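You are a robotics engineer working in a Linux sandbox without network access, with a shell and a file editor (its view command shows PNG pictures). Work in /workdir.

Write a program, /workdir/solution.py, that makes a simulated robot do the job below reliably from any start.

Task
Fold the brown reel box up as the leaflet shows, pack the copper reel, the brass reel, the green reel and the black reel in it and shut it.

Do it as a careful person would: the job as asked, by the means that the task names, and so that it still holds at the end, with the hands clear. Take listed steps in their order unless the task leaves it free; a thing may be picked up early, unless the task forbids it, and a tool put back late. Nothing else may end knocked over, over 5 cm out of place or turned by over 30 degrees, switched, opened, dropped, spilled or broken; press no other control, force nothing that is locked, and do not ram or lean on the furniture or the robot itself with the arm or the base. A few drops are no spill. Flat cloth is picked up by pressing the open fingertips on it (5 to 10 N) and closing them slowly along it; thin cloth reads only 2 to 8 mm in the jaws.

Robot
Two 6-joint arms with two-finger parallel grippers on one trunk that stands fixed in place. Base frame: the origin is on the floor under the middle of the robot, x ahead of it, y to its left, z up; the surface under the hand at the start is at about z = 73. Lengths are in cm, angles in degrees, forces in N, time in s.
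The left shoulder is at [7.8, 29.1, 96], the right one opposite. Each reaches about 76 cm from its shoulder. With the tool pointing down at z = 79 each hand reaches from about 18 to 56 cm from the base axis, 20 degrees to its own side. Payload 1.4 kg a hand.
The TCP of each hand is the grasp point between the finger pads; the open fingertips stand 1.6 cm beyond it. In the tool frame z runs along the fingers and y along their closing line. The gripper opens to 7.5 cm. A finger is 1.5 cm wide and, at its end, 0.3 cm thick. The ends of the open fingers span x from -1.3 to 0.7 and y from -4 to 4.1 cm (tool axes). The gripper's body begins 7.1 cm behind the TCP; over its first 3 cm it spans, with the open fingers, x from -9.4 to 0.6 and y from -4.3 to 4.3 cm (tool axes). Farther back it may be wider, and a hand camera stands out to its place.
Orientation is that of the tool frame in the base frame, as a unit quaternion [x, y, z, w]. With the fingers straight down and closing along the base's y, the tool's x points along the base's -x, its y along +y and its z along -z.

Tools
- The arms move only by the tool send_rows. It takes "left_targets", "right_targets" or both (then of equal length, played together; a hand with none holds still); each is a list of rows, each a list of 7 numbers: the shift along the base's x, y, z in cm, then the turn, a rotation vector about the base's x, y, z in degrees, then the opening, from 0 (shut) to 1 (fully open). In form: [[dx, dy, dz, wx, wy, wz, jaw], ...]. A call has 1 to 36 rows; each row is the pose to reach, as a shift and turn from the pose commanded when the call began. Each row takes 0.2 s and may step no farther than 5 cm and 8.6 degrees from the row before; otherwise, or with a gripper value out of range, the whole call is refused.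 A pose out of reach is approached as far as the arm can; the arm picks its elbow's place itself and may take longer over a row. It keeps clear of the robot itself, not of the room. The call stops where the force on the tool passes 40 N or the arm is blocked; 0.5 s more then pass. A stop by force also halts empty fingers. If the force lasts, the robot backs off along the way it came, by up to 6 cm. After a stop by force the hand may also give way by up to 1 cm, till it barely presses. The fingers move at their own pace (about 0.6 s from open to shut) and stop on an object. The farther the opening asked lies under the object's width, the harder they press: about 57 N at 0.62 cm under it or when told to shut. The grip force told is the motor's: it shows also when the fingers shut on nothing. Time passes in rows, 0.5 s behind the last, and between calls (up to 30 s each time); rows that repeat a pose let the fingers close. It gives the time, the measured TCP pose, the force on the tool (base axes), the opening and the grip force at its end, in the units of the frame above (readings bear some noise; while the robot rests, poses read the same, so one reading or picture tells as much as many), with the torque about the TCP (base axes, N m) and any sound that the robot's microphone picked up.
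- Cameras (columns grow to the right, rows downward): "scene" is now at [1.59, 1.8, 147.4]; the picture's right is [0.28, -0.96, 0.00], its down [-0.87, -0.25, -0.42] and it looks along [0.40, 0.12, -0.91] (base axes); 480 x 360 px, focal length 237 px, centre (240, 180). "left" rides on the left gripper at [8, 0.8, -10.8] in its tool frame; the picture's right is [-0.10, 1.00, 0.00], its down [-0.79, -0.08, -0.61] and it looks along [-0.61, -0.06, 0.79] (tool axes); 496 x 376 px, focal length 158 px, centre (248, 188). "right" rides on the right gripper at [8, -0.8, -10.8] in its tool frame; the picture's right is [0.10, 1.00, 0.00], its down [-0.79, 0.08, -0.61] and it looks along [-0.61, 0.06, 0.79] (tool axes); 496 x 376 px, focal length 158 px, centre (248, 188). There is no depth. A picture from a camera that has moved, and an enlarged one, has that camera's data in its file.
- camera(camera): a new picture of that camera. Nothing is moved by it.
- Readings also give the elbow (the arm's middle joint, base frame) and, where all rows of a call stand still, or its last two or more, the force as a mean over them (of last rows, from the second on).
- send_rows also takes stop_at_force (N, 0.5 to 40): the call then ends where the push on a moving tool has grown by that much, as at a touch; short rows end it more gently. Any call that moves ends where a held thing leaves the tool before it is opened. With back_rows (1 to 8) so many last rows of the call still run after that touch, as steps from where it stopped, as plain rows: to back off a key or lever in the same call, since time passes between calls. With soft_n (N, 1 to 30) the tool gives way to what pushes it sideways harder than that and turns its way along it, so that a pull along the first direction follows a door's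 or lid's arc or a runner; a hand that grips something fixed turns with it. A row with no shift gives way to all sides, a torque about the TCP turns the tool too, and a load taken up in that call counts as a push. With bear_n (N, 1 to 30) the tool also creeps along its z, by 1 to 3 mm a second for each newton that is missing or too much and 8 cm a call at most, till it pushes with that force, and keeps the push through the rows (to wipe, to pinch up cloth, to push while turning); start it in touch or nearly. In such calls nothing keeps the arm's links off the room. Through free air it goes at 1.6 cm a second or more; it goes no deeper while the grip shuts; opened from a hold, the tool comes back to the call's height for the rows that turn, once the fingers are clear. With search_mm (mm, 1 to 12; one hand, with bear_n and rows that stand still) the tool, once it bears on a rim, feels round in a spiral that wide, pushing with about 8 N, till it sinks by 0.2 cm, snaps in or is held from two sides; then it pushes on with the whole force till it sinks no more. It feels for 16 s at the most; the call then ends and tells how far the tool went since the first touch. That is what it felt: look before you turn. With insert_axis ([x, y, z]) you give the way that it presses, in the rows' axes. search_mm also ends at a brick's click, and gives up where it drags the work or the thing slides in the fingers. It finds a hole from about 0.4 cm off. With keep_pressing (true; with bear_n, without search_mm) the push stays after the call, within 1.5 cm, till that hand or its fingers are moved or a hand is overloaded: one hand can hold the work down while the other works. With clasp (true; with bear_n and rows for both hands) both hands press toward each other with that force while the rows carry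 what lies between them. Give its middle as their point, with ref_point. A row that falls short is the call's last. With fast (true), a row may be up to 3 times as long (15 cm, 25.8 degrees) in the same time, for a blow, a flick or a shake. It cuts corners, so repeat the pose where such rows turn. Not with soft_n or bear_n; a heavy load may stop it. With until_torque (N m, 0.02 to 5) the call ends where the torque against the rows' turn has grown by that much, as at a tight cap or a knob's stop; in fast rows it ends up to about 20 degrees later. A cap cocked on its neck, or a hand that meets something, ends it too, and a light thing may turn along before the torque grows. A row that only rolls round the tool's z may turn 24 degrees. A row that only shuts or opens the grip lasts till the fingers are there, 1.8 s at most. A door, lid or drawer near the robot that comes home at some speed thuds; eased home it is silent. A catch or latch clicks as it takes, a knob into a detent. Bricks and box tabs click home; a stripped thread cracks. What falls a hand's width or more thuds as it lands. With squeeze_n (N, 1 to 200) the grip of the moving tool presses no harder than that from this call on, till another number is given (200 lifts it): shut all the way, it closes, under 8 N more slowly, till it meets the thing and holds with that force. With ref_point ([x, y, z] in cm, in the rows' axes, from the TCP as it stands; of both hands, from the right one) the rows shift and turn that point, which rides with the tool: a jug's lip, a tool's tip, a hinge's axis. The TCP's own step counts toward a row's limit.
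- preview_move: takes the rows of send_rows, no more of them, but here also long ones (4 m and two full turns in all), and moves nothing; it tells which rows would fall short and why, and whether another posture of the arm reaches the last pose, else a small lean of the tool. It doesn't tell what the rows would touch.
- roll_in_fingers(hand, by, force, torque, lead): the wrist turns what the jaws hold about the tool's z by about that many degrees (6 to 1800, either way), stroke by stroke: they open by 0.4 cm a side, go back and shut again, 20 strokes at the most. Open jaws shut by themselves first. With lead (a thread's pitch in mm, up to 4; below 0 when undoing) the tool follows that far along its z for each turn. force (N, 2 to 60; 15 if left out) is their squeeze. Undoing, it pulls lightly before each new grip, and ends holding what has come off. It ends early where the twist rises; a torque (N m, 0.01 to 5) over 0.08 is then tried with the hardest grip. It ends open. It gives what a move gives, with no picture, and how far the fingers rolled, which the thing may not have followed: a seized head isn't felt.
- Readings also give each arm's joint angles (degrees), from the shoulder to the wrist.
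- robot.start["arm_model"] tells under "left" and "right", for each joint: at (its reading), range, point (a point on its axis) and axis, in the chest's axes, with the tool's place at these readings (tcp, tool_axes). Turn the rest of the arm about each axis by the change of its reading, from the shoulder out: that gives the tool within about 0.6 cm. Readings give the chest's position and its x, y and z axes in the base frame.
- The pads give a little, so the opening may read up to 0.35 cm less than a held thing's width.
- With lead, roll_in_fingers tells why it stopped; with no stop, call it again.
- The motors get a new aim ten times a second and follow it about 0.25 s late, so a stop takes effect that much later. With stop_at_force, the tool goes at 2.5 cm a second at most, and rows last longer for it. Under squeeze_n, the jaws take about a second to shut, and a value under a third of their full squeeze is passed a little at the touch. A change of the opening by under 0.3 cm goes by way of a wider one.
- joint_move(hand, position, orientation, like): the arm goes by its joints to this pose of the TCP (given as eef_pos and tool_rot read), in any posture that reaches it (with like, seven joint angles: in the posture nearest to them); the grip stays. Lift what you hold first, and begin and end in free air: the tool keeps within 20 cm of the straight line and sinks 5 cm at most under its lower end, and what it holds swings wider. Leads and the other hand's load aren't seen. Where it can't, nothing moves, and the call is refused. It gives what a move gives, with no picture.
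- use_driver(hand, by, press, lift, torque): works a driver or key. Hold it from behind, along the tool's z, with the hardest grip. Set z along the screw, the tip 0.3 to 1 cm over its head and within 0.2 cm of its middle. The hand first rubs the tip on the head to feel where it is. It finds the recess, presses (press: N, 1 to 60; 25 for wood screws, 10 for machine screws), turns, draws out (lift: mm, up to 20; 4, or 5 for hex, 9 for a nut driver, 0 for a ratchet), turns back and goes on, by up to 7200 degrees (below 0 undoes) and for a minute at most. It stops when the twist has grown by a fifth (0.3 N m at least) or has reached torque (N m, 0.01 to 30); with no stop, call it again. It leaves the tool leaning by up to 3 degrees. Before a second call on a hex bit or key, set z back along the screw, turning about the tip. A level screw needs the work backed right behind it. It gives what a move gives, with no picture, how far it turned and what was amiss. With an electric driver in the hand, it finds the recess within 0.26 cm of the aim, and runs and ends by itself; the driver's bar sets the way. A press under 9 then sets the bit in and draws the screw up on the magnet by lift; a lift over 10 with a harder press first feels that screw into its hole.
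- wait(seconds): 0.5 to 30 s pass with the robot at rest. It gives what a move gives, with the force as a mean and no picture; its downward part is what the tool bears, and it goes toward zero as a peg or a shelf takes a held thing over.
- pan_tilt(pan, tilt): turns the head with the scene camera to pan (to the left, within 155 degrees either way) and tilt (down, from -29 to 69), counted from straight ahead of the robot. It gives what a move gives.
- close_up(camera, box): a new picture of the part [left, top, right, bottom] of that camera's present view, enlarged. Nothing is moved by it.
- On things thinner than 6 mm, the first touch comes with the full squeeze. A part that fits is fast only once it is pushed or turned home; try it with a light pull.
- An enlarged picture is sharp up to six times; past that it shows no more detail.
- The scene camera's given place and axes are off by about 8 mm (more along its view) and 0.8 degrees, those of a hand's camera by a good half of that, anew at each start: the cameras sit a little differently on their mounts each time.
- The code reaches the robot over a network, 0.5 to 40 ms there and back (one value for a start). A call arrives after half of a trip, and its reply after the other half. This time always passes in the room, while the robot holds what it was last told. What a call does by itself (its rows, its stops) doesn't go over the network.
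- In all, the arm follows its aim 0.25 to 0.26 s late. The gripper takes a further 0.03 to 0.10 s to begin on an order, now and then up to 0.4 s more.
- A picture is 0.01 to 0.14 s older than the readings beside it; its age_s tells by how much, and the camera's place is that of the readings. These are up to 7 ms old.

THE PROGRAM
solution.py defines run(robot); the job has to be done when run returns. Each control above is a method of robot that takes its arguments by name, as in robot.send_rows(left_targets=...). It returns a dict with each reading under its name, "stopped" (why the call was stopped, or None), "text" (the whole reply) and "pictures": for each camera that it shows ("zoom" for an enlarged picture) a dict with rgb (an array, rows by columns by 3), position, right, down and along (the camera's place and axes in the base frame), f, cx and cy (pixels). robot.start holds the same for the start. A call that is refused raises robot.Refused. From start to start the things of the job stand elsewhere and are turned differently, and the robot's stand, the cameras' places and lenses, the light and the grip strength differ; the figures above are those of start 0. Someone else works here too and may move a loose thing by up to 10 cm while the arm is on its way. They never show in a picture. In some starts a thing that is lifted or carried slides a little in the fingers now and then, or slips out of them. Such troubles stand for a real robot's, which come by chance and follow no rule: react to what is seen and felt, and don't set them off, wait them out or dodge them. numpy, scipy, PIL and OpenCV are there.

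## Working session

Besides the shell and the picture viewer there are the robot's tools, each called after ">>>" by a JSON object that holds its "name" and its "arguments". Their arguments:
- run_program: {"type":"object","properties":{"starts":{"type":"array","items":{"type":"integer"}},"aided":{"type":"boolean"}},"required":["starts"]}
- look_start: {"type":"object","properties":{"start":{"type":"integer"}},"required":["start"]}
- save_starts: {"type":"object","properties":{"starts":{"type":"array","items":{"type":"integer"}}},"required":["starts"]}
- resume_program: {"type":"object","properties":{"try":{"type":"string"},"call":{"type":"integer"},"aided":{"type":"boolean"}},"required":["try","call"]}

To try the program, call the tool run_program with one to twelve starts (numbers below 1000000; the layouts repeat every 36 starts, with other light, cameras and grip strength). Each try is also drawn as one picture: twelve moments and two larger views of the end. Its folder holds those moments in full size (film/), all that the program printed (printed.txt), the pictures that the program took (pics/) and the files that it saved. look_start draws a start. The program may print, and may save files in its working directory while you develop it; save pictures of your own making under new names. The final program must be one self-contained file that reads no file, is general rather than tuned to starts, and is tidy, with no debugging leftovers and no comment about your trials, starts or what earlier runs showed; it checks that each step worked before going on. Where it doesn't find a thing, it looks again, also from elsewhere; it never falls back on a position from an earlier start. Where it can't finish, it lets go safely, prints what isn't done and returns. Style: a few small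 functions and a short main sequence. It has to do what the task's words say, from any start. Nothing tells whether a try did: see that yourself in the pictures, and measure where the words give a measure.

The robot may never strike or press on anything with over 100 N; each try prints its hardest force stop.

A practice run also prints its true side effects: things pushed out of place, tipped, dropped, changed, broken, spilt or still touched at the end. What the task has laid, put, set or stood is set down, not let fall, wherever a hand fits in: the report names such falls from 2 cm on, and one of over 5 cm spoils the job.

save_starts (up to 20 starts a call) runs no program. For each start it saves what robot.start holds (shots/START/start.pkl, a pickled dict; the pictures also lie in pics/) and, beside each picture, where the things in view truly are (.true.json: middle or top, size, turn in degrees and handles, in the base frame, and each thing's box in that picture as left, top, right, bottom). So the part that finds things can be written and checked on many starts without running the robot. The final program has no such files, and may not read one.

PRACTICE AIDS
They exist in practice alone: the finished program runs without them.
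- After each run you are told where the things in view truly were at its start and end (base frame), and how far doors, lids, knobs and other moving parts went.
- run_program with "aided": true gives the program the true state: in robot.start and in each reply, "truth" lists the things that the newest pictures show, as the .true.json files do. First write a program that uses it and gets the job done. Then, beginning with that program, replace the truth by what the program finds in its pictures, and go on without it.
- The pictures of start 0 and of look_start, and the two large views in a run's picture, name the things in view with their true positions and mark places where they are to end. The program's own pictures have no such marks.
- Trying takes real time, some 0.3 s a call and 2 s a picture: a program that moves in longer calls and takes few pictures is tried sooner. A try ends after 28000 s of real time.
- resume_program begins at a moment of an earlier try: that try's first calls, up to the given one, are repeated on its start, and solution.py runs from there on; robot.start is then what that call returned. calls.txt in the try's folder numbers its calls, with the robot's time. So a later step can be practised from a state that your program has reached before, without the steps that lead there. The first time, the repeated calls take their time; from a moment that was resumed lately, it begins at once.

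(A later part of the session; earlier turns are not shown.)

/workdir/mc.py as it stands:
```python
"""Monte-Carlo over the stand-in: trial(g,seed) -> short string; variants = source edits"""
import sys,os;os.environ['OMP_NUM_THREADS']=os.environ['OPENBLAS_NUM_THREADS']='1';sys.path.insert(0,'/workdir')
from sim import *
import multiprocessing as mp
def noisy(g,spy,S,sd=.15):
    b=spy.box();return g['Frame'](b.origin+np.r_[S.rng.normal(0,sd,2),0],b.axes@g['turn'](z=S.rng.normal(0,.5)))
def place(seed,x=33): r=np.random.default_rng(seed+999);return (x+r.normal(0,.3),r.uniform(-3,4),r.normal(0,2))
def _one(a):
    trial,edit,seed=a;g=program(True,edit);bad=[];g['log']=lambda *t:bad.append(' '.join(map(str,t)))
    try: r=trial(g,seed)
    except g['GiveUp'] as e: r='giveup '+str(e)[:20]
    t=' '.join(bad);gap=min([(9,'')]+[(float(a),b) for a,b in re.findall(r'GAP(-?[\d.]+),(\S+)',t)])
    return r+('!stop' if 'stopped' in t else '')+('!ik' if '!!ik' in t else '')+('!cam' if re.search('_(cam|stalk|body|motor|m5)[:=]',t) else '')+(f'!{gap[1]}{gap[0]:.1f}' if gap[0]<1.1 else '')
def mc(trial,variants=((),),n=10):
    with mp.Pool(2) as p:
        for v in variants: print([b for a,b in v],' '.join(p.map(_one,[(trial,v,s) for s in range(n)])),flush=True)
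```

View /workdir/pics/m.png

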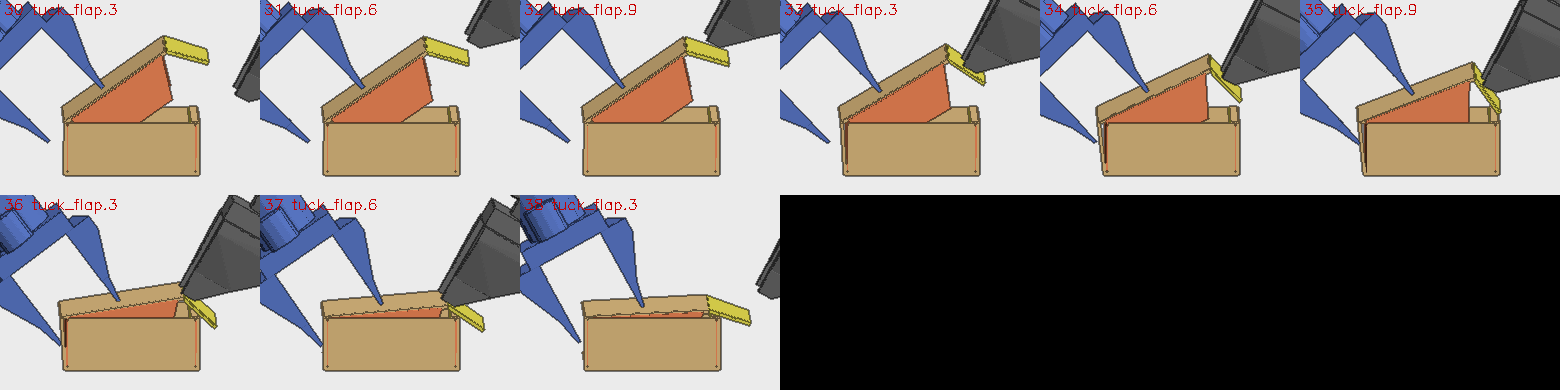

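```bash
cd /workdir && ls && wc -l src/* dev/* loc/* tools/* sim.py mc.py
```

```text
dev
exp
loc
mc.py
pics
runs
shots
sim.py
solution.py
src
start0
tools
  242 src/10_core.py
   44 src/20_blank.py
   22 src/40_place.py
  230 src/50_fold.py
   13 dev/e1.py
   10 dev/e2.py
    6 dev/e3.py
   73 dev/harness.py
    9 dev/lid.py
   10 loc/m1.py
    5 loc/m2.py
    8 loc/m3.py
    7 loc/one.py
    8 loc/q.py
   14 loc/reach.py
    4 loc/t1.py
    4 loc/t2.py
    8 loc/t3.py
   11 loc/t4.py
    9 loc/u1.py
    6 loc/u2.py
    8 loc/u3.py
   40 tools/cal.py
   16 tools/cal2.py
   11 tools/ed.py
   16 tools/fitk.py
   11 tools/forces.py
   20 tools/geom.py
    2 tools/last.sh
   11 tools/mk.py
   12 tools/mk2.py
   12 tools/mont.py
   15 tools/overview.py
   24 tools/rect.py
    9 tools/top.py
  145 sim.py
   16 mc.py
 1111 total
```

```bash
cd /workdir && cat src/10_core.py src/20_blank.py src/40_place.py
```

```text
"""Folds the reel box from its flat blank, packs the four reels and shuts the lid.

Lengths are in cm, angles in degrees, forces in N. The box frame lies on the table under the middle
of the box's floor: u points to the lid, v to the left, z up. A hand is LEFT (+1) or RIGHT (-1).
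"""
import cv2
import numpy as np
from scipy.ndimage import map_coordinates
from scipy.optimize import least_squares
from scipy.spatial.transform import Rotation

LEFT, RIGHT = 1, -1
HANDS = {LEFT: "left", RIGHT: "right"}
TABLE = 73.0


class GiveUp(Exception):
    """A step could not be done."""


# ---------------------------------------------------------------- geometry

def sin(angle):
    return np.sin(np.radians(angle))


def cos(angle):
    return np.cos(np.radians(angle))


def turn(x=0.0, y=0.0, z=0.0):
    return cv2.Rodrigues(np.radians([x, y, z], dtype=float))[0]


def rotvec(matrix):
    return Rotation.from_matrix(matrix).as_rotvec(degrees=True)


def tool(yaw=0.0, ahead=0.0, left=0.0):
    """The tool pointing down, turned by yaw, its top leaning ahead and to the left."""
    return turn(-left, ahead) @ turn(z=yaw) @ np.diag([-1.0, 1.0, -1.0])


class Frame:
    """A place and a turn in the robot's base frame."""

    def __init__(self, origin, axes=np.eye(3)):
        self.origin, self.axes = np.array(origin, float), axes

    def point(self, local):
        return self.origin + np.asarray(local, float) @ self.axes.T

    def local(self, point):
        return (np.asarray(point, float) - self.origin) @ self.axes

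    def hinged(self, pivot, rotation):
        return Frame(self.point(pivot - rotation @ pivot), self.axes @ rotation)

    def key(self, tip, axes=tool(), gap=0.0, finger=0, push=(0, 0, 0), pace=4.5):
        """A waypoint for the tip of one finger (+1 or -1 along the tool's y, 0 for between both).

        push is the force that it exerts there, pace the way per row that leads there.
        """
        axes = self.axes @ axes
        top = -axes[:, 2]
        lean = top[:2] * np.degrees(np.arccos(min(top[2], 1.0))) / max(np.hypot(*top[:2]), 1e-9)
        closing = turn(lean[1], -lean[0]) @ axes[:, 1]
        yaw = np.degrees(np.arctan2(-closing[0], closing[1]))
        return np.r_[self.point(tip), yaw, lean, gap, finger, self.axes @ push, pace]


WORLD = Frame([0, 0, TABLE])
TIP, TURN, GAP, FINGER, PUSH, PACE = slice(0, 3), slice(3, 6), 6, 7, slice(8, 11), 11


# ---------------------------------------------------------------- the arms

JOINTS = [0, 1, 3, 4, 5, 6]
STIFFNESS = np.array([80, 80, 80, 10, 10, 10.0])              # N m per radian
FRICTION_LAG = np.radians([0.36, 0.8, 0.56, 0.4, 0.72, 0.4])
SAG = np.radians([0, 1.2, 1.5, 4, 6, 0])                      # per metre of the hand's lever
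HAND_CENTRE = np.array([-4.0, 0.0, -11.0])


class Arm:
    """One soft arm: its kinematics, and the command that brings it to a waypoint."""

    def __init__(self, name, start):
        model, chest = start["arm_model"][name], np.array(start["chest position"])
        self.name = name
        self.zero = np.radians(model["at"])[JOINTS]
        self.limits = np.radians(model["range"])[JOINTS].T
        self.points = np.array(model["point"])[JOINTS] + chest
        self.axes = np.array(model["axis"])[JOINTS]
        self.tcp = Frame(model["tcp"] + chest, turn(*rotvec(np.array(model["tool_axes"]).T)))
        self.offsets = np.zeros(6)
        self.restart(start, start[name + "_gripper_width"])

    def joints(self, reading):
        return np.radians(reading[self.name + "_joint angles"])[JOINTS]

    def restart(self, reading, gap):
        """Takes the measured pose as the commanded one."""
        self.command = Frame(reading[self.name + "_eef_pos"],
                             Rotation.from_quat(reading[self.name + "_tool_rot"]).as_matrix())
        self.q, self.drag = self.joints(reading), np.zeros(6)
        true = self.true_pose(self.q)
        self.key = Frame(true.point([-0.15, 0, 1.6])).key([0, 0, 0], true.axes, gap)

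    def forward(self, q):
        """The tool's frame and its Jacobian (metres)."""
        link, axes, points = Frame([0, 0, 0]), [], []
        for axis, point, angle in zip(self.axes, self.points, np.degrees(q - self.zero)):
            axes.append(link.axes @ axis)
            points.append(link.point(point))
            link = link.hinged(point, turn(*axis * angle))
        pose = Frame(link.point(self.tcp.origin), link.axes @ self.tcp.axes)
        return pose, np.vstack([np.cross(axes, pose.origin - points).T / 100, np.transpose(axes)])

    def inverse(self, goal, q):
        for _ in range(30):
            pose, jacobian = self.forward(q)
            miss = np.r_[(goal.origin - pose.origin) / 100, np.radians(rotvec(goal.axes @ pose.axes.T))]
            if abs(miss).max() < 1e-4:
                break
            step = np.linalg.solve(jacobian.T @ jacobian + 1e-5 * np.eye(6), jacobian.T @ miss)
            q = np.clip(q + step * min(1, 0.4 / abs(step).max()), *self.limits)
            q[2] = max(q[2], 0.3)
        return q

    def error(self, q):
        """How far the joints truly stand from their readings."""
        pose, jacobian = self.forward(q)
        weight = np.r_[0, 0, -1, np.cross(pose.axes @ HAND_CENTRE, [0, 0, -1]) / 100]
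        return self.offsets + SAG * (jacobian.T @ weight)

    def true_pose(self, q):
        return self.forward(q + self.error(q))[0]

    def aim(self, key):
        """The command under which the fingertip reaches the waypoint and pushes as asked."""
        axes = tool(*key[TURN])
        lever = axes @ [-0.15, key[FINGER] * key[GAP] / 2, 1.6]
        q = self.inverse(Frame(key[TIP] - lever, axes), self.q)
        self.drag = np.clip(self.drag + (q - self.q) / np.radians(0.4), -1, 1)
        self.q = q
        torque = self.forward(q)[1].T @ np.r_[key[PUSH], np.cross(lever, key[PUSH]) / 100]
        q = q - self.error(q) + torque / STIFFNESS + FRICTION_LAG * self.drag
        return self.forward(np.clip(q, self.limits[0] + 0.02, self.limits[1] - 0.02))[0]


def rows_between(a, b):
    """How many rows the way from one waypoint to the next takes."""
    way = np.linalg.norm(b[TIP] - a[TIP]) + abs(b[FINGER] * b[GAP] - a[FINGER] * a[GAP]) / 4
    swing = np.linalg.norm(rotvec(tool(*b[TURN]) @ tool(*a[TURN]).T))
    load = np.linalg.norm(b[PUSH] - a[PUSH])
    return int(np.ceil(max(way / b[PACE], max(swing, abs(b[3] - a[3])) / min(7.5, 4 * b[PACE]), load / 6, 1) - 1e-6))


def pieces(a, b):
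    """Into how many rows a step of the command has to be cut."""
    return int(max(np.linalg.norm(b.origin - a.origin) / 4.9, np.linalg.norm(rotvec(b.axes @ a.axes.T)) / 8.5)) + 1


def blend(a, b, share):
    return Frame(a.origin + (b.origin - a.origin) * share, turn(*rotvec(b.axes @ a.axes.T) * share) @ a.axes)


class Hands:
    """Moves both arms through waypoints."""

    def __init__(self, robot):
        self.robot, self.reading = robot, robot.start
        self.arms = {hand: Arm(name, robot.start) for hand, name in HANDS.items()}

    def width(self, hand):
        return self.reading[HANDS[hand] + "_gripper_width"]

    def commands(self, paths):
        """Row by row, the commanded pose and opening of each hand."""
        arms = {hand: self.arms[hand] for hand in paths}
        last = {hand: arm.command for hand, arm in arms.items()}
        for index in range(max(map(len, paths.values()))):
            goals = {hand: path[min(index, len(path) - 1)] for hand, path in paths.items()}
            count = max(rows_between(arms[hand].key, goals[hand]) for hand in arms)
            for share in np.arange(1, count + 1) / count:
                keys = {hand: arm.key + (goals[hand] - arm.key) * share for hand, arm in arms.items()}
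                aims = {hand: arm.aim(keys[hand]) for hand, arm in arms.items()}
                cuts = max(pieces(last[hand], aims[hand]) for hand in arms)
                for cut in range(1, cuts + 1):
                    yield {hand: (blend(last[hand], aims[hand], cut / cuts), keys[hand][GAP]) for hand in arms}
                last = aims
            for hand, arm in arms.items():
                arm.key = goals[hand]

    def move_both(self, paths, **options):
        """Plays the waypoints of one or both hands together. Tells whether they got through."""
        steps = list(self.commands(paths))
        for first in range(0, len(steps), 36):
            part, targets = steps[first:first + 36], {}
            for hand in paths:
                begin = self.arms[hand].command
                targets[HANDS[hand] + "_targets"] = [
                    np.r_[pose.origin - begin.origin, rotvec(pose.axes @ begin.axes.T), np.clip(gap / 7.5, 0, 1)].tolist()
                    for pose, gap in (step[hand] for step in part)]
                self.arms[hand].command = part[-1][hand][0]
            self.reading = self.robot.send_rows(**targets, **options)
            if self.reading["stopped"] or "out of reach" in self.reading["text"]:
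                for hand in paths:
                    self.arms[hand].restart(self.reading, min(self.width(hand), part[0][hand][1]))
                for hand in HANDS:
                    self.anchor(hand)
                return False
        return True

    def move(self, hand, *path, **options):
        return self.move_both({hand: path}, **options)

    def anchor(self, hand):
        """Sets the commanded pose anew, as stops and releases shift it unseen."""
        arm = self.arms[hand]
        try:
            self.reading = self.robot.joint_move(
                hand=arm.name, position=arm.command.origin.tolist(), like=self.reading[arm.name + "_joint angles"],
                orientation=Rotation.from_matrix(arm.command.axes).as_quat().tolist())
        except self.robot.Refused:
            pass

    def wait(self, seconds):
        self.reading = self.robot.wait(seconds=seconds)

    def eased(self, hand, gap=None, back=0.0, rise=0.0):
        """The hand's last waypoint without its push, drawn back along the fingers and raised."""
        key = self.arms[hand].key.copy()
        key[TIP] += np.array([0, 0, rise]) - back * tool(*key[TURN])[:, 2]
        key[PUSH], key[PACE] = 0, 3
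        key[GAP] = key[GAP] if gap is None else gap
        return key


def parked(hand, gap=7.5):
    return WORLD.key([30, 30 * hand, 17], gap=gap)


# ---------------------------------------------------------------- the blank

CARD = 0.3
SIDE, EAR, WALL = 9.15, 6.32, 5.1
FRONT, TOP, INNER, FRONT_EDGE = -6.67, -11.78, -12.45, -17.3
BACK, LID, FLAP, FLAP_EDGE, WING = 6.64, 11.76, 24.05, 28.45, 8.7


def strip(near, far, half, far_half=None):
    return [(near, -half), (near, half), (far, far_half or half), (far, -(far_half or half))]


def make_panels():
    """Each panel's parent, a point on its crease, the crease's axis and its outline in the flat blank."""
    panels = {"floor": (None, (0, 0), (0, 0), strip(FRONT, BACK, SIDE)),
              "front": ("floor", (FRONT, 0), (0, 1), strip(FRONT, TOP, 9.2)),
              "top": ("front", (TOP, 0), (0, 1), strip(TOP, INNER, 8.8)),
              "inner": ("top", (INNER, 0), (0, 1), strip(INNER, FRONT_EDGE, 8.8, 8.5)),
              "back": ("floor", (BACK, 0), (0, -1), strip(BACK, LID, SIDE)),
              "lid": ("back", (LID, 0), (0, -1), strip(LID, FLAP, WING)),
              "flap": ("lid", (FLAP, 0), (0, -1), strip(FLAP, FLAP_EDGE, 8.2, 7))}
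    side = np.array([(-EAR, SIDE), (EAR, SIDE), (EAR, SIDE + WALL), (-EAR, SIDE + WALL)])
    ear = np.array([(EAR, 9.5), (EAR, 14), (10.3, 14), (12.25, 12.97), (12.25, 9.5)])
    wing = np.array([(23.5, WING), (12.45, WING), (12.65, 9.6), (13.15, 10.3), (13.95, 11.05), (15.5, 12.1),
                     (17.3, 12.97), (21.8, 12.97)])
    for hand in HANDS:
        panels["side", hand] = ("floor", (0, SIDE * hand), (hand, 0), side * [1, hand])
        panels["wing", hand] = ("lid", (LID, WING * hand), (hand, 0), wing * [1, hand])
        for end in (-1, 1):
            panels["ear", hand, end] = (("side", hand), (EAR * end, 0), (0, -end), ear * [end, hand])
    return panels


PANELS = make_panels()


def panel_frame(box, name, folds):
    """The frame that carries the flat blank's coordinates along with a panel."""
    parent, pivot, axis, _ = PANELS[name]
    if parent is None:
        return box
    return panel_frame(box, parent, folds).hinged(np.r_[pivot, CARD / 2], turn(*np.multiply(axis, folds.get(name, 0))))


# ---------------------------------------------------------------- making room

def heading(box):
    return np.degrees(np.arctan2(box.axes[1, 0], box.axes[0, 0]))


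def slide_blank(hands, box, goal):
    """Both hands press their fingertips on the flat blank and slide it to the goal."""
    swing = rotvec(goal.axes @ box.axes.T)[2]
    across = turn(z=-heading(box) - swing / 2) @ [0, 11.7, 0]

    def at(hand, share, height, down=0.0, pull=0.0, pace=4.5):
        spot = across * hand + [0, 0, height]
        way = blend(box, goal, share + 0.01).point(spot) - blend(box, goal, share).point(spot)
        push = pull * way / np.linalg.norm(way) - [0, 0, down]
        return Frame(blend(box, goal, share).point(spot)).key([0, 0, 0], tool(0, 0, 8 * hand), push=push, pace=pace)

    hands.move_both({hand: [at(hand, 0, 6), at(hand, 0, 1.3), at(hand, 0, CARD, 3, pace=0.35), at(hand, 0, CARD, 9),
                            *[at(hand, share, CARD, 9, 4.5, 1.5) for share in np.linspace(0, 1, 5)],
                            at(hand, 1, CARD, 6), at(hand, 1, CARD), at(hand, 1, 6)] for hand in HANDS})
```

```bash
cd /workdir && cat src/50_fold.py
```

```text
# ---------------------------------------------------------------- folding

def pin_floor(box, hand):
    """Waypoints that set the shut fingertips on the box's floor and hold it down."""
    u, v, axes = -2.5, 3.5 * hand, tool(0, 0, 25 * hand)
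    return [box.key([u, v, 8], axes), box.key([u, v, 1.3], axes),
            box.key([u, v, CARD], axes, push=(0, 0, -3), pace=0.35), box.key([u, v, CARD], axes, push=(0, -2 * hand, -14))]


def start_side(hands, box, hand):
    """Lifts a side off the table: one fingertip stands on the floor, the other pad takes the edge up."""
    def standing(height, lean, gap, force, pace=1):
        return box.key([-1, 11.3 * hand, height], tool(0, 0, lean * hand), gap, 0, (0, 0, -force), pace)

    def rocking(lean, gap, force):
        return box.key([-1, 8.35 * hand, CARD], tool(0, 0, lean * hand), gap, -hand, (0, 0, -force), 1)

    hands.move_both({-hand: [parked(-hand)], hand: [
        standing(8, 3, 7.4, 0, 4.5), standing(1.2, 3, 7.4, 0, 4.5), standing(0.15, 3.5, 7.4, 3, 0.35),
        standing(0.15, 3.5, 7.4, 18), standing(0.15, 3.5, 6.9, 18), standing(0.15, 3.2, 6.4, 19),
        standing(0.15, 2.6, 6, 20), standing(0.15, 2, 5.6, 20), standing(0.15, 2, 5.6, 20)]}, squeeze_n=15)
    hands.move(hand, rocking(-3, 5.2, 20), rocking(-12, 4.8, 20), rocking(-24, 4.3, 19))
    hands.move(hand, rocking(-14, 4.3, 2))
    hands.move(hand, rocking(-12, 7, 0), standing(4, 0, 7.4, 0, 3), squeeze_n=200)
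    hands.anchor(hand)


def raise_side(hands, box, hand):
    """Slips the shut fingers under the lifted side and folds it well past upright."""
    def at(out, height, inward=0.0, up=0.0, pace=1.2):
        return box.key([-1, (SIDE + out) * hand, height], tool(0, -5, 12 * hand), push=(0, -inward * hand, up), pace=pace)

    def arc(angle, force, radius=3.9):
        return at(radius * cos(angle) + 0.5 * sin(angle), 0.15 + radius * sin(angle), force * sin(angle), force * cos(angle))

    hands.move_both({hand: [at(6.5, 4, pace=4), at(6.5, 1.2, pace=4), at(6.5, 0.25)], -hand: pin_floor(box, -hand)}, squeeze_n=200)
    hands.move(hand, at(5.2, 0.25, 3), at(4.9, 0.6, 7), at(4.2, 1.8, 6, 2), arc(60, 4), arc(90, 4), arc(115, 4),
               arc(140, 5), arc(150, 10, 4.3))
    hands.wait(5)
    hands.move(hand, arc(140, 3), arc(100, 0), at(3, 5, pace=3))


def fold_ear(hands, box, hand, end):
    """Grips the ear at the front (-1) or back (+1) end of a side and rolls it well past square."""
    most, dwell = (153, 5) if end > 0 else (142, 1.5)

    def at(angle, gap, height=2.8, lean=2):
        bearing = -hand * (angle if end > 0 else 180 - angle)
        axes = turn(z=np.clip(bearing, -most, most)) @ tool(0, -33 * (end < 0))
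        side = Frame(box.point([EAR * end, SIDE * hand, 0.15]), box.axes @ turn(x=-lean * hand))
        return side.key([3.4 * cos(bearing), 3.4 * sin(bearing), height], axes, gap, pace=3)

    hands.move(hand, at(-10, 5, 7), at(-10, 5), at(5 - 5 * end, 2), *[at(15 - 15 * end, 0)] * 2)
    hands.move(hand, *[at(angle, 0) for angle in np.linspace(45, most, 5)])
    hands.wait(dwell)
    hands.move(hand, at(most - 5, 1), at(130, 1.6), at(108, 2.5, 4), at(95, 3, 7))


def tipped(box, angle):
    return box.hinged(np.array([BACK, 0, 0.15]), turn(y=angle))


def on_side(box, tip=0, gap=0, height=2.4, down=0, back=0, lean=8):
    """The left hand's grip on the left side of the tray, which is tipped back by so much."""
    side = tipped(box, tip).hinged(np.array([0, SIDE, 0.15]), turn(x=-lean))
    return side.key([3.2, SIDE, height], tool(0, -22), gap, push=(-back, 0, -down) @ side.axes, pace=3)


def at_front(box, u, height, ahead=0.0, up=0.0, gap=0.0, lean=-10, tip=0, pace=1.5):
    """The tip of the right hand's farther finger at the front wall."""
    return tipped(box, tip).key([u, -2.5, height], turn(y=-tip) @ tool(90, lean, -28), gap, -1, (ahead, 0, up), pace)


def tip_tray(hands, box):
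    """The left hand grips the left side and tips the tray back, so that the front comes off the table."""
    hands.move_both({LEFT: [on_side(box, 0, 4, 8), on_side(box, 0, 4), *[on_side(box)] * 3],
                     RIGHT: [box.key([-9, -20, 16], tool(90, 0, -20))]})
    hands.move(LEFT, *[on_side(box, tip, down=3) for tip in (10, 25, 45)])


def lift_front(hands, box):
    """The right hand gets behind the front wall and keeps it up while the tray comes down again."""
    def behind(angle, tip):
        return at_front(box, FRONT - 8.8 * cos(angle) - 0.5, 0.15 + 8.8 * sin(angle), 2.5 * sin(angle), 2.5 * cos(angle), tip=tip)

    hands.move(RIGHT, box.key([-12.5, -12, 20], tool(90, -10, -20)), at_front(box, -13, 20, pace=4), at_front(box, -12.5, 15, pace=3))
    hands.move_both({LEFT: [*[on_side(box, tip, down=5, back=2) for tip in (45, 45, 30, 15, 0)],
                            on_side(box, -1.5, down=11, back=1.5, lean=0)],
                     RIGHT: [behind(15, 45), behind(35, 45), behind(55, 30), behind(70, 15), behind(82, 0)]})


def roll_front(hands, box):
    """The right hand strokes the inner wall over the ears and down."""
    at = lambda *a, **k: at_front(box, *a, **k)
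    hands.move(RIGHT, at(-5.7, 8, 7, -2), at(-4.3, 7, 8, -5, 2), at(-3.3, 5.5, 6, -9, 5), at(-3.6, 4, 2, -11, 4.5, -5),
               at(-4.4, 2.2, 0, -9, 3.5, 0), at(-5.3, 1.7, 0, -7, 2, 0), *[at(-6.3, 1.5, 0, -3, 0, 0)] * 3)
    hands.move(LEFT, on_side(box, lean=0))
    let_go(hands, LEFT, 2.5, 6)


def behind_lid(box, hand, angle, v, ahead=0.0, up=0.0, pace=2.0):
    """The shut fingertips on the outside of the lid, which has come so far round from the table."""
    folds = {"back": min(angle, 90), "lid": max(angle - 90, 0)}
    tip = box.local(panel_frame(box, "lid", folds).point([19.5, v * hand, -0.4]))
    return box.key(tip, tool(0, 0, 54 * hand), push=(ahead, -hand * max(up, 0) / 2, up), pace=pace)


def raise_back(hands, box, hand, edge):
    """The fingers get under the lid's edge and lift it till the back wall stands."""
    v = edge - 2.5
    hands.move(hand, behind_lid(box, hand, 40, edge + 4, pace=4), behind_lid(box, hand, 7, edge + 2, pace=4),
               behind_lid(box, hand, 7, v),
               *[behind_lid(box, hand, angle, v, -3 * sin(angle), 3 * cos(angle)) for angle in (20, 40, 60, 80, 105, 128)])
    hands.wait(2)
    hands.move(hand, behind_lid(box, hand, 90, v, pace=3), behind_lid(box, hand, 52, v, pace=3),
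               behind_lid(box, hand, 52, edge + 3, pace=3))


def on_front(box, hand, height=1.5, gap=0.0, down=0.0):
    return box.key([-6.3, 2.5 * hand, height], tool(-90 * hand, 0, 28 * hand), gap, push=(0, 0, -down))


def hold_front(hands, box, hand):
    hands.move(hand, on_front(box, hand, 9, 5), on_front(box, hand, gap=5), on_front(box, hand, gap=2), *[on_front(box, hand)] * 2)


def carry(hands, box, hand, x):
    """The hand that holds the front wall slides the box nearer or farther."""
    hands.move(hand, on_front(Frame([x, *box.origin[1:]]), hand, down=2))


def on_lid(box, angle, ahead=0.0, up=0.0, gap=0.0, along=17.5, pace=1.2):
    """The left hand's nearer fingertip on the outside of the lid, which has come so far round from the table."""
    folds = {"back": min(angle - 10, 90), "lid": max(angle - 90, 10)}
    tip = box.local(panel_frame(box, "lid", folds).point([along, 0, -0.3]))
    return box.key(tip, tool(-90, np.interp(angle, (50, 145, 165, 180), (55, 47, 38, 30))), gap, -1, (ahead, 0, up), pace)


def before_front(box, u, height, ahead=0.0, down=0.0, pace=3.0):
    """Both tips of the open right hand at the outside of the front wall."""
    return box.key([u - 0.65, 0, height], tool(180, -28), 7.4, push=(ahead, 0, -down), pace=pace)


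def turn_box(hands, box, goal):
    """The left hand takes the front wall and slides the box round to the goal."""
    def at(place, height=2.0, gap=0.0, down=0.0):
        return place.key([-6.3, 1, height], tool(-90), gap, push=(0, 0, -down))

    hands.move(LEFT, at(box, 9, 5), at(box, gap=5), at(box, gap=2), *[at(box)] * 2)
    hands.move(LEFT, *[at(blend(box, goal, share), down=2) for share in np.linspace(0, 1, 5)], at(goal))
    let_go(hands, LEFT, 3.5, 7)


def lower_lid(hands, box):
    """The right hand stands against the front wall; the left one brings the lid over."""
    hands.move(LEFT, box.key([2, 0, 19], tool(-90, 10)), box.key([20, 0, 20], tool(-90, 35)))
    hands.move_both({RIGHT: [before_front(box, -8.5, 9), before_front(box, -8.5, 3.5), before_front(box, -6.9, 3.5)],
                     LEFT: [on_lid(box, 45, along=30, pace=4), on_lid(box, 36, along=26, pace=4), on_lid(box, 36, pace=3)]})
    hands.move(LEFT, on_lid(box, 65, -1.5, 0.5), on_lid(box, 90, -2.3), on_lid(box, 115, -3, -1.5, 4),
               on_lid(box, 135, -2.5, -2.5, 7.4), on_lid(box, 147, -0.5, -3.8, 7.4))


def tuck_flap(hands, box):
    """The right fingertips fold the flap behind the front wall; the left hand's farther finger backs the box."""
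    hands.move(RIGHT, before_front(box, -11, 4.5), before_front(box, -10.5, 12.5), before_front(box, -6.5, 12.7))
    hands.move_both({RIGHT: [before_front(box, -5.8, 10.2, 0.5, 1, 1), before_front(box, -4.9, 9.2, 3, 1.5, 0.5), before_front(box, -4.5, 8.4, 4.5, 1.5, 0.5)],
                     LEFT: [on_lid(box, 147, -0.5, -3, 7), on_lid(box, 147, -2, -2.5, 7), on_lid(box, 150, -3, -3, 7)]})
    hands.move_both({RIGHT: [before_front(box, -5, 5.9, 4.5, 1.5, 0.6)], LEFT: [on_lid(box, 167, -2.5, -7, 7)]})
    hands.move_both({RIGHT: [before_front(box, -6, 6), before_front(box, -8, 6.8), before_front(box, -10, 7)],
                     LEFT: [on_lid(box, 169, 0, -7, 7), on_lid(box, 175, 0, -9, 7), on_lid(box, 180, 0, -11, 7)]})


def let_go(hands, hand, gap, back, ahead=0.0):
    """Opens the jaws and draws the hand back along its fingers."""
    opened, away = hands.eased(hand, gap), hands.eased(hand, gap, back)
    opened[FINGER] = away[FINGER] = ahead
    hands.move(hand, opened, opened, away)
    hands.anchor(hand)


def at_crease(box, hand, name, folds):
    """Gives waypoints on the flap or a wing, by how far the lid is still raised and the panel folded."""
    hinge, outward, slant = ([FLAP, 4 * hand, 0.15], 0, 42) if name == "flap" else ([18.4, WING * hand, 0.15], 90, 30)

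    def at(raised, fold, gap, roll=None, radius=3.0, finger=0, force=0.0, down=0.0, pace=3.0):
        lid = panel_frame(box, "lid", {part: folds[part] * raised for part in ("back", "lid")})
        frame = Frame(lid.point(hinge), lid.axes @ turn(z=outward * hand))
        axes = turn(y=90 - (fold if roll is None else roll)) @ tool(-90 * hand, 0, slant * hand)
        push = (-force * sin(fold), 0, force * cos(fold) - down)
        return frame.key([radius * cos(fold), 0, radius * sin(fold)], axes, gap, finger * hand, push, pace)

    return at


def grip_panel(hands, hand, at):
    hands.move(hand, at(1, 22, 6, 42, 7, pace=4.5), at(1, -15, 6, 38), at(1, 5, 2.5, 38), *[at(1, 38, 0)] * 2)


def fold_flap(hands, box, folds):
    """Rolls the flap only just past square: its spring has to hold the lid shut."""
    at = at_crease(box, LEFT, "flap", folds)
    grip_panel(hands, LEFT, at)
    hands.move(LEFT, at(0.6, 70, 0), at(0.25, 90, 0, down=1), at(0, 103, 0, down=2), at(0.15, 85, 0), at(0.3, 70, 3, 80),
               at(0.3, 75, 5, 85, 10, pace=4))


def fold_wing(hands, box, hand, folds):
    """Grips a wing, lays the lid on the table, rolls the wing over and presses it flat."""
    def pressing(fold, gap, roll, force):
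        return at(0, fold, gap, roll, 3.1, 1, force)

    at = at_crease(box, hand, "wing", folds)
    grip_panel(hands, hand, at)
    hands.move(hand, at(0.6, 70, 0), at(0.25, 100, 0, down=1), at(0, 122, 0, down=2))
    hands.move(hand, pressing(130, 1, 114, 7), pressing(155, 2.5, 105, 8), pressing(168, 3, 96, 12))
    hands.wait(1)
    hands.move(hand, pressing(155, 4, 95, 3), pressing(115, 6, 95, 1), at(0, 110, 6, 100, 14, 1, pace=4))


def press_front(hands, box):
    def at(height, down=0.0, pace=4.5):
        return box.key([-6.2, 6.5, height], tool(-25, 10, 25), push=(0, 0, -down), pace=pace)

    hands.move(RIGHT, *[on_front(box, RIGHT)] * 3, squeeze_n=10)
    hands.move(LEFT, at(9), at(6.6), at(5.5, 3, 0.4), at(5.4, 15))
    hands.move(LEFT, at(5.4, 27))
    hands.move(RIGHT, *[on_front(box, RIGHT)] * 2, squeeze_n=200)
    hands.move(LEFT, at(5.5), at(9))
```

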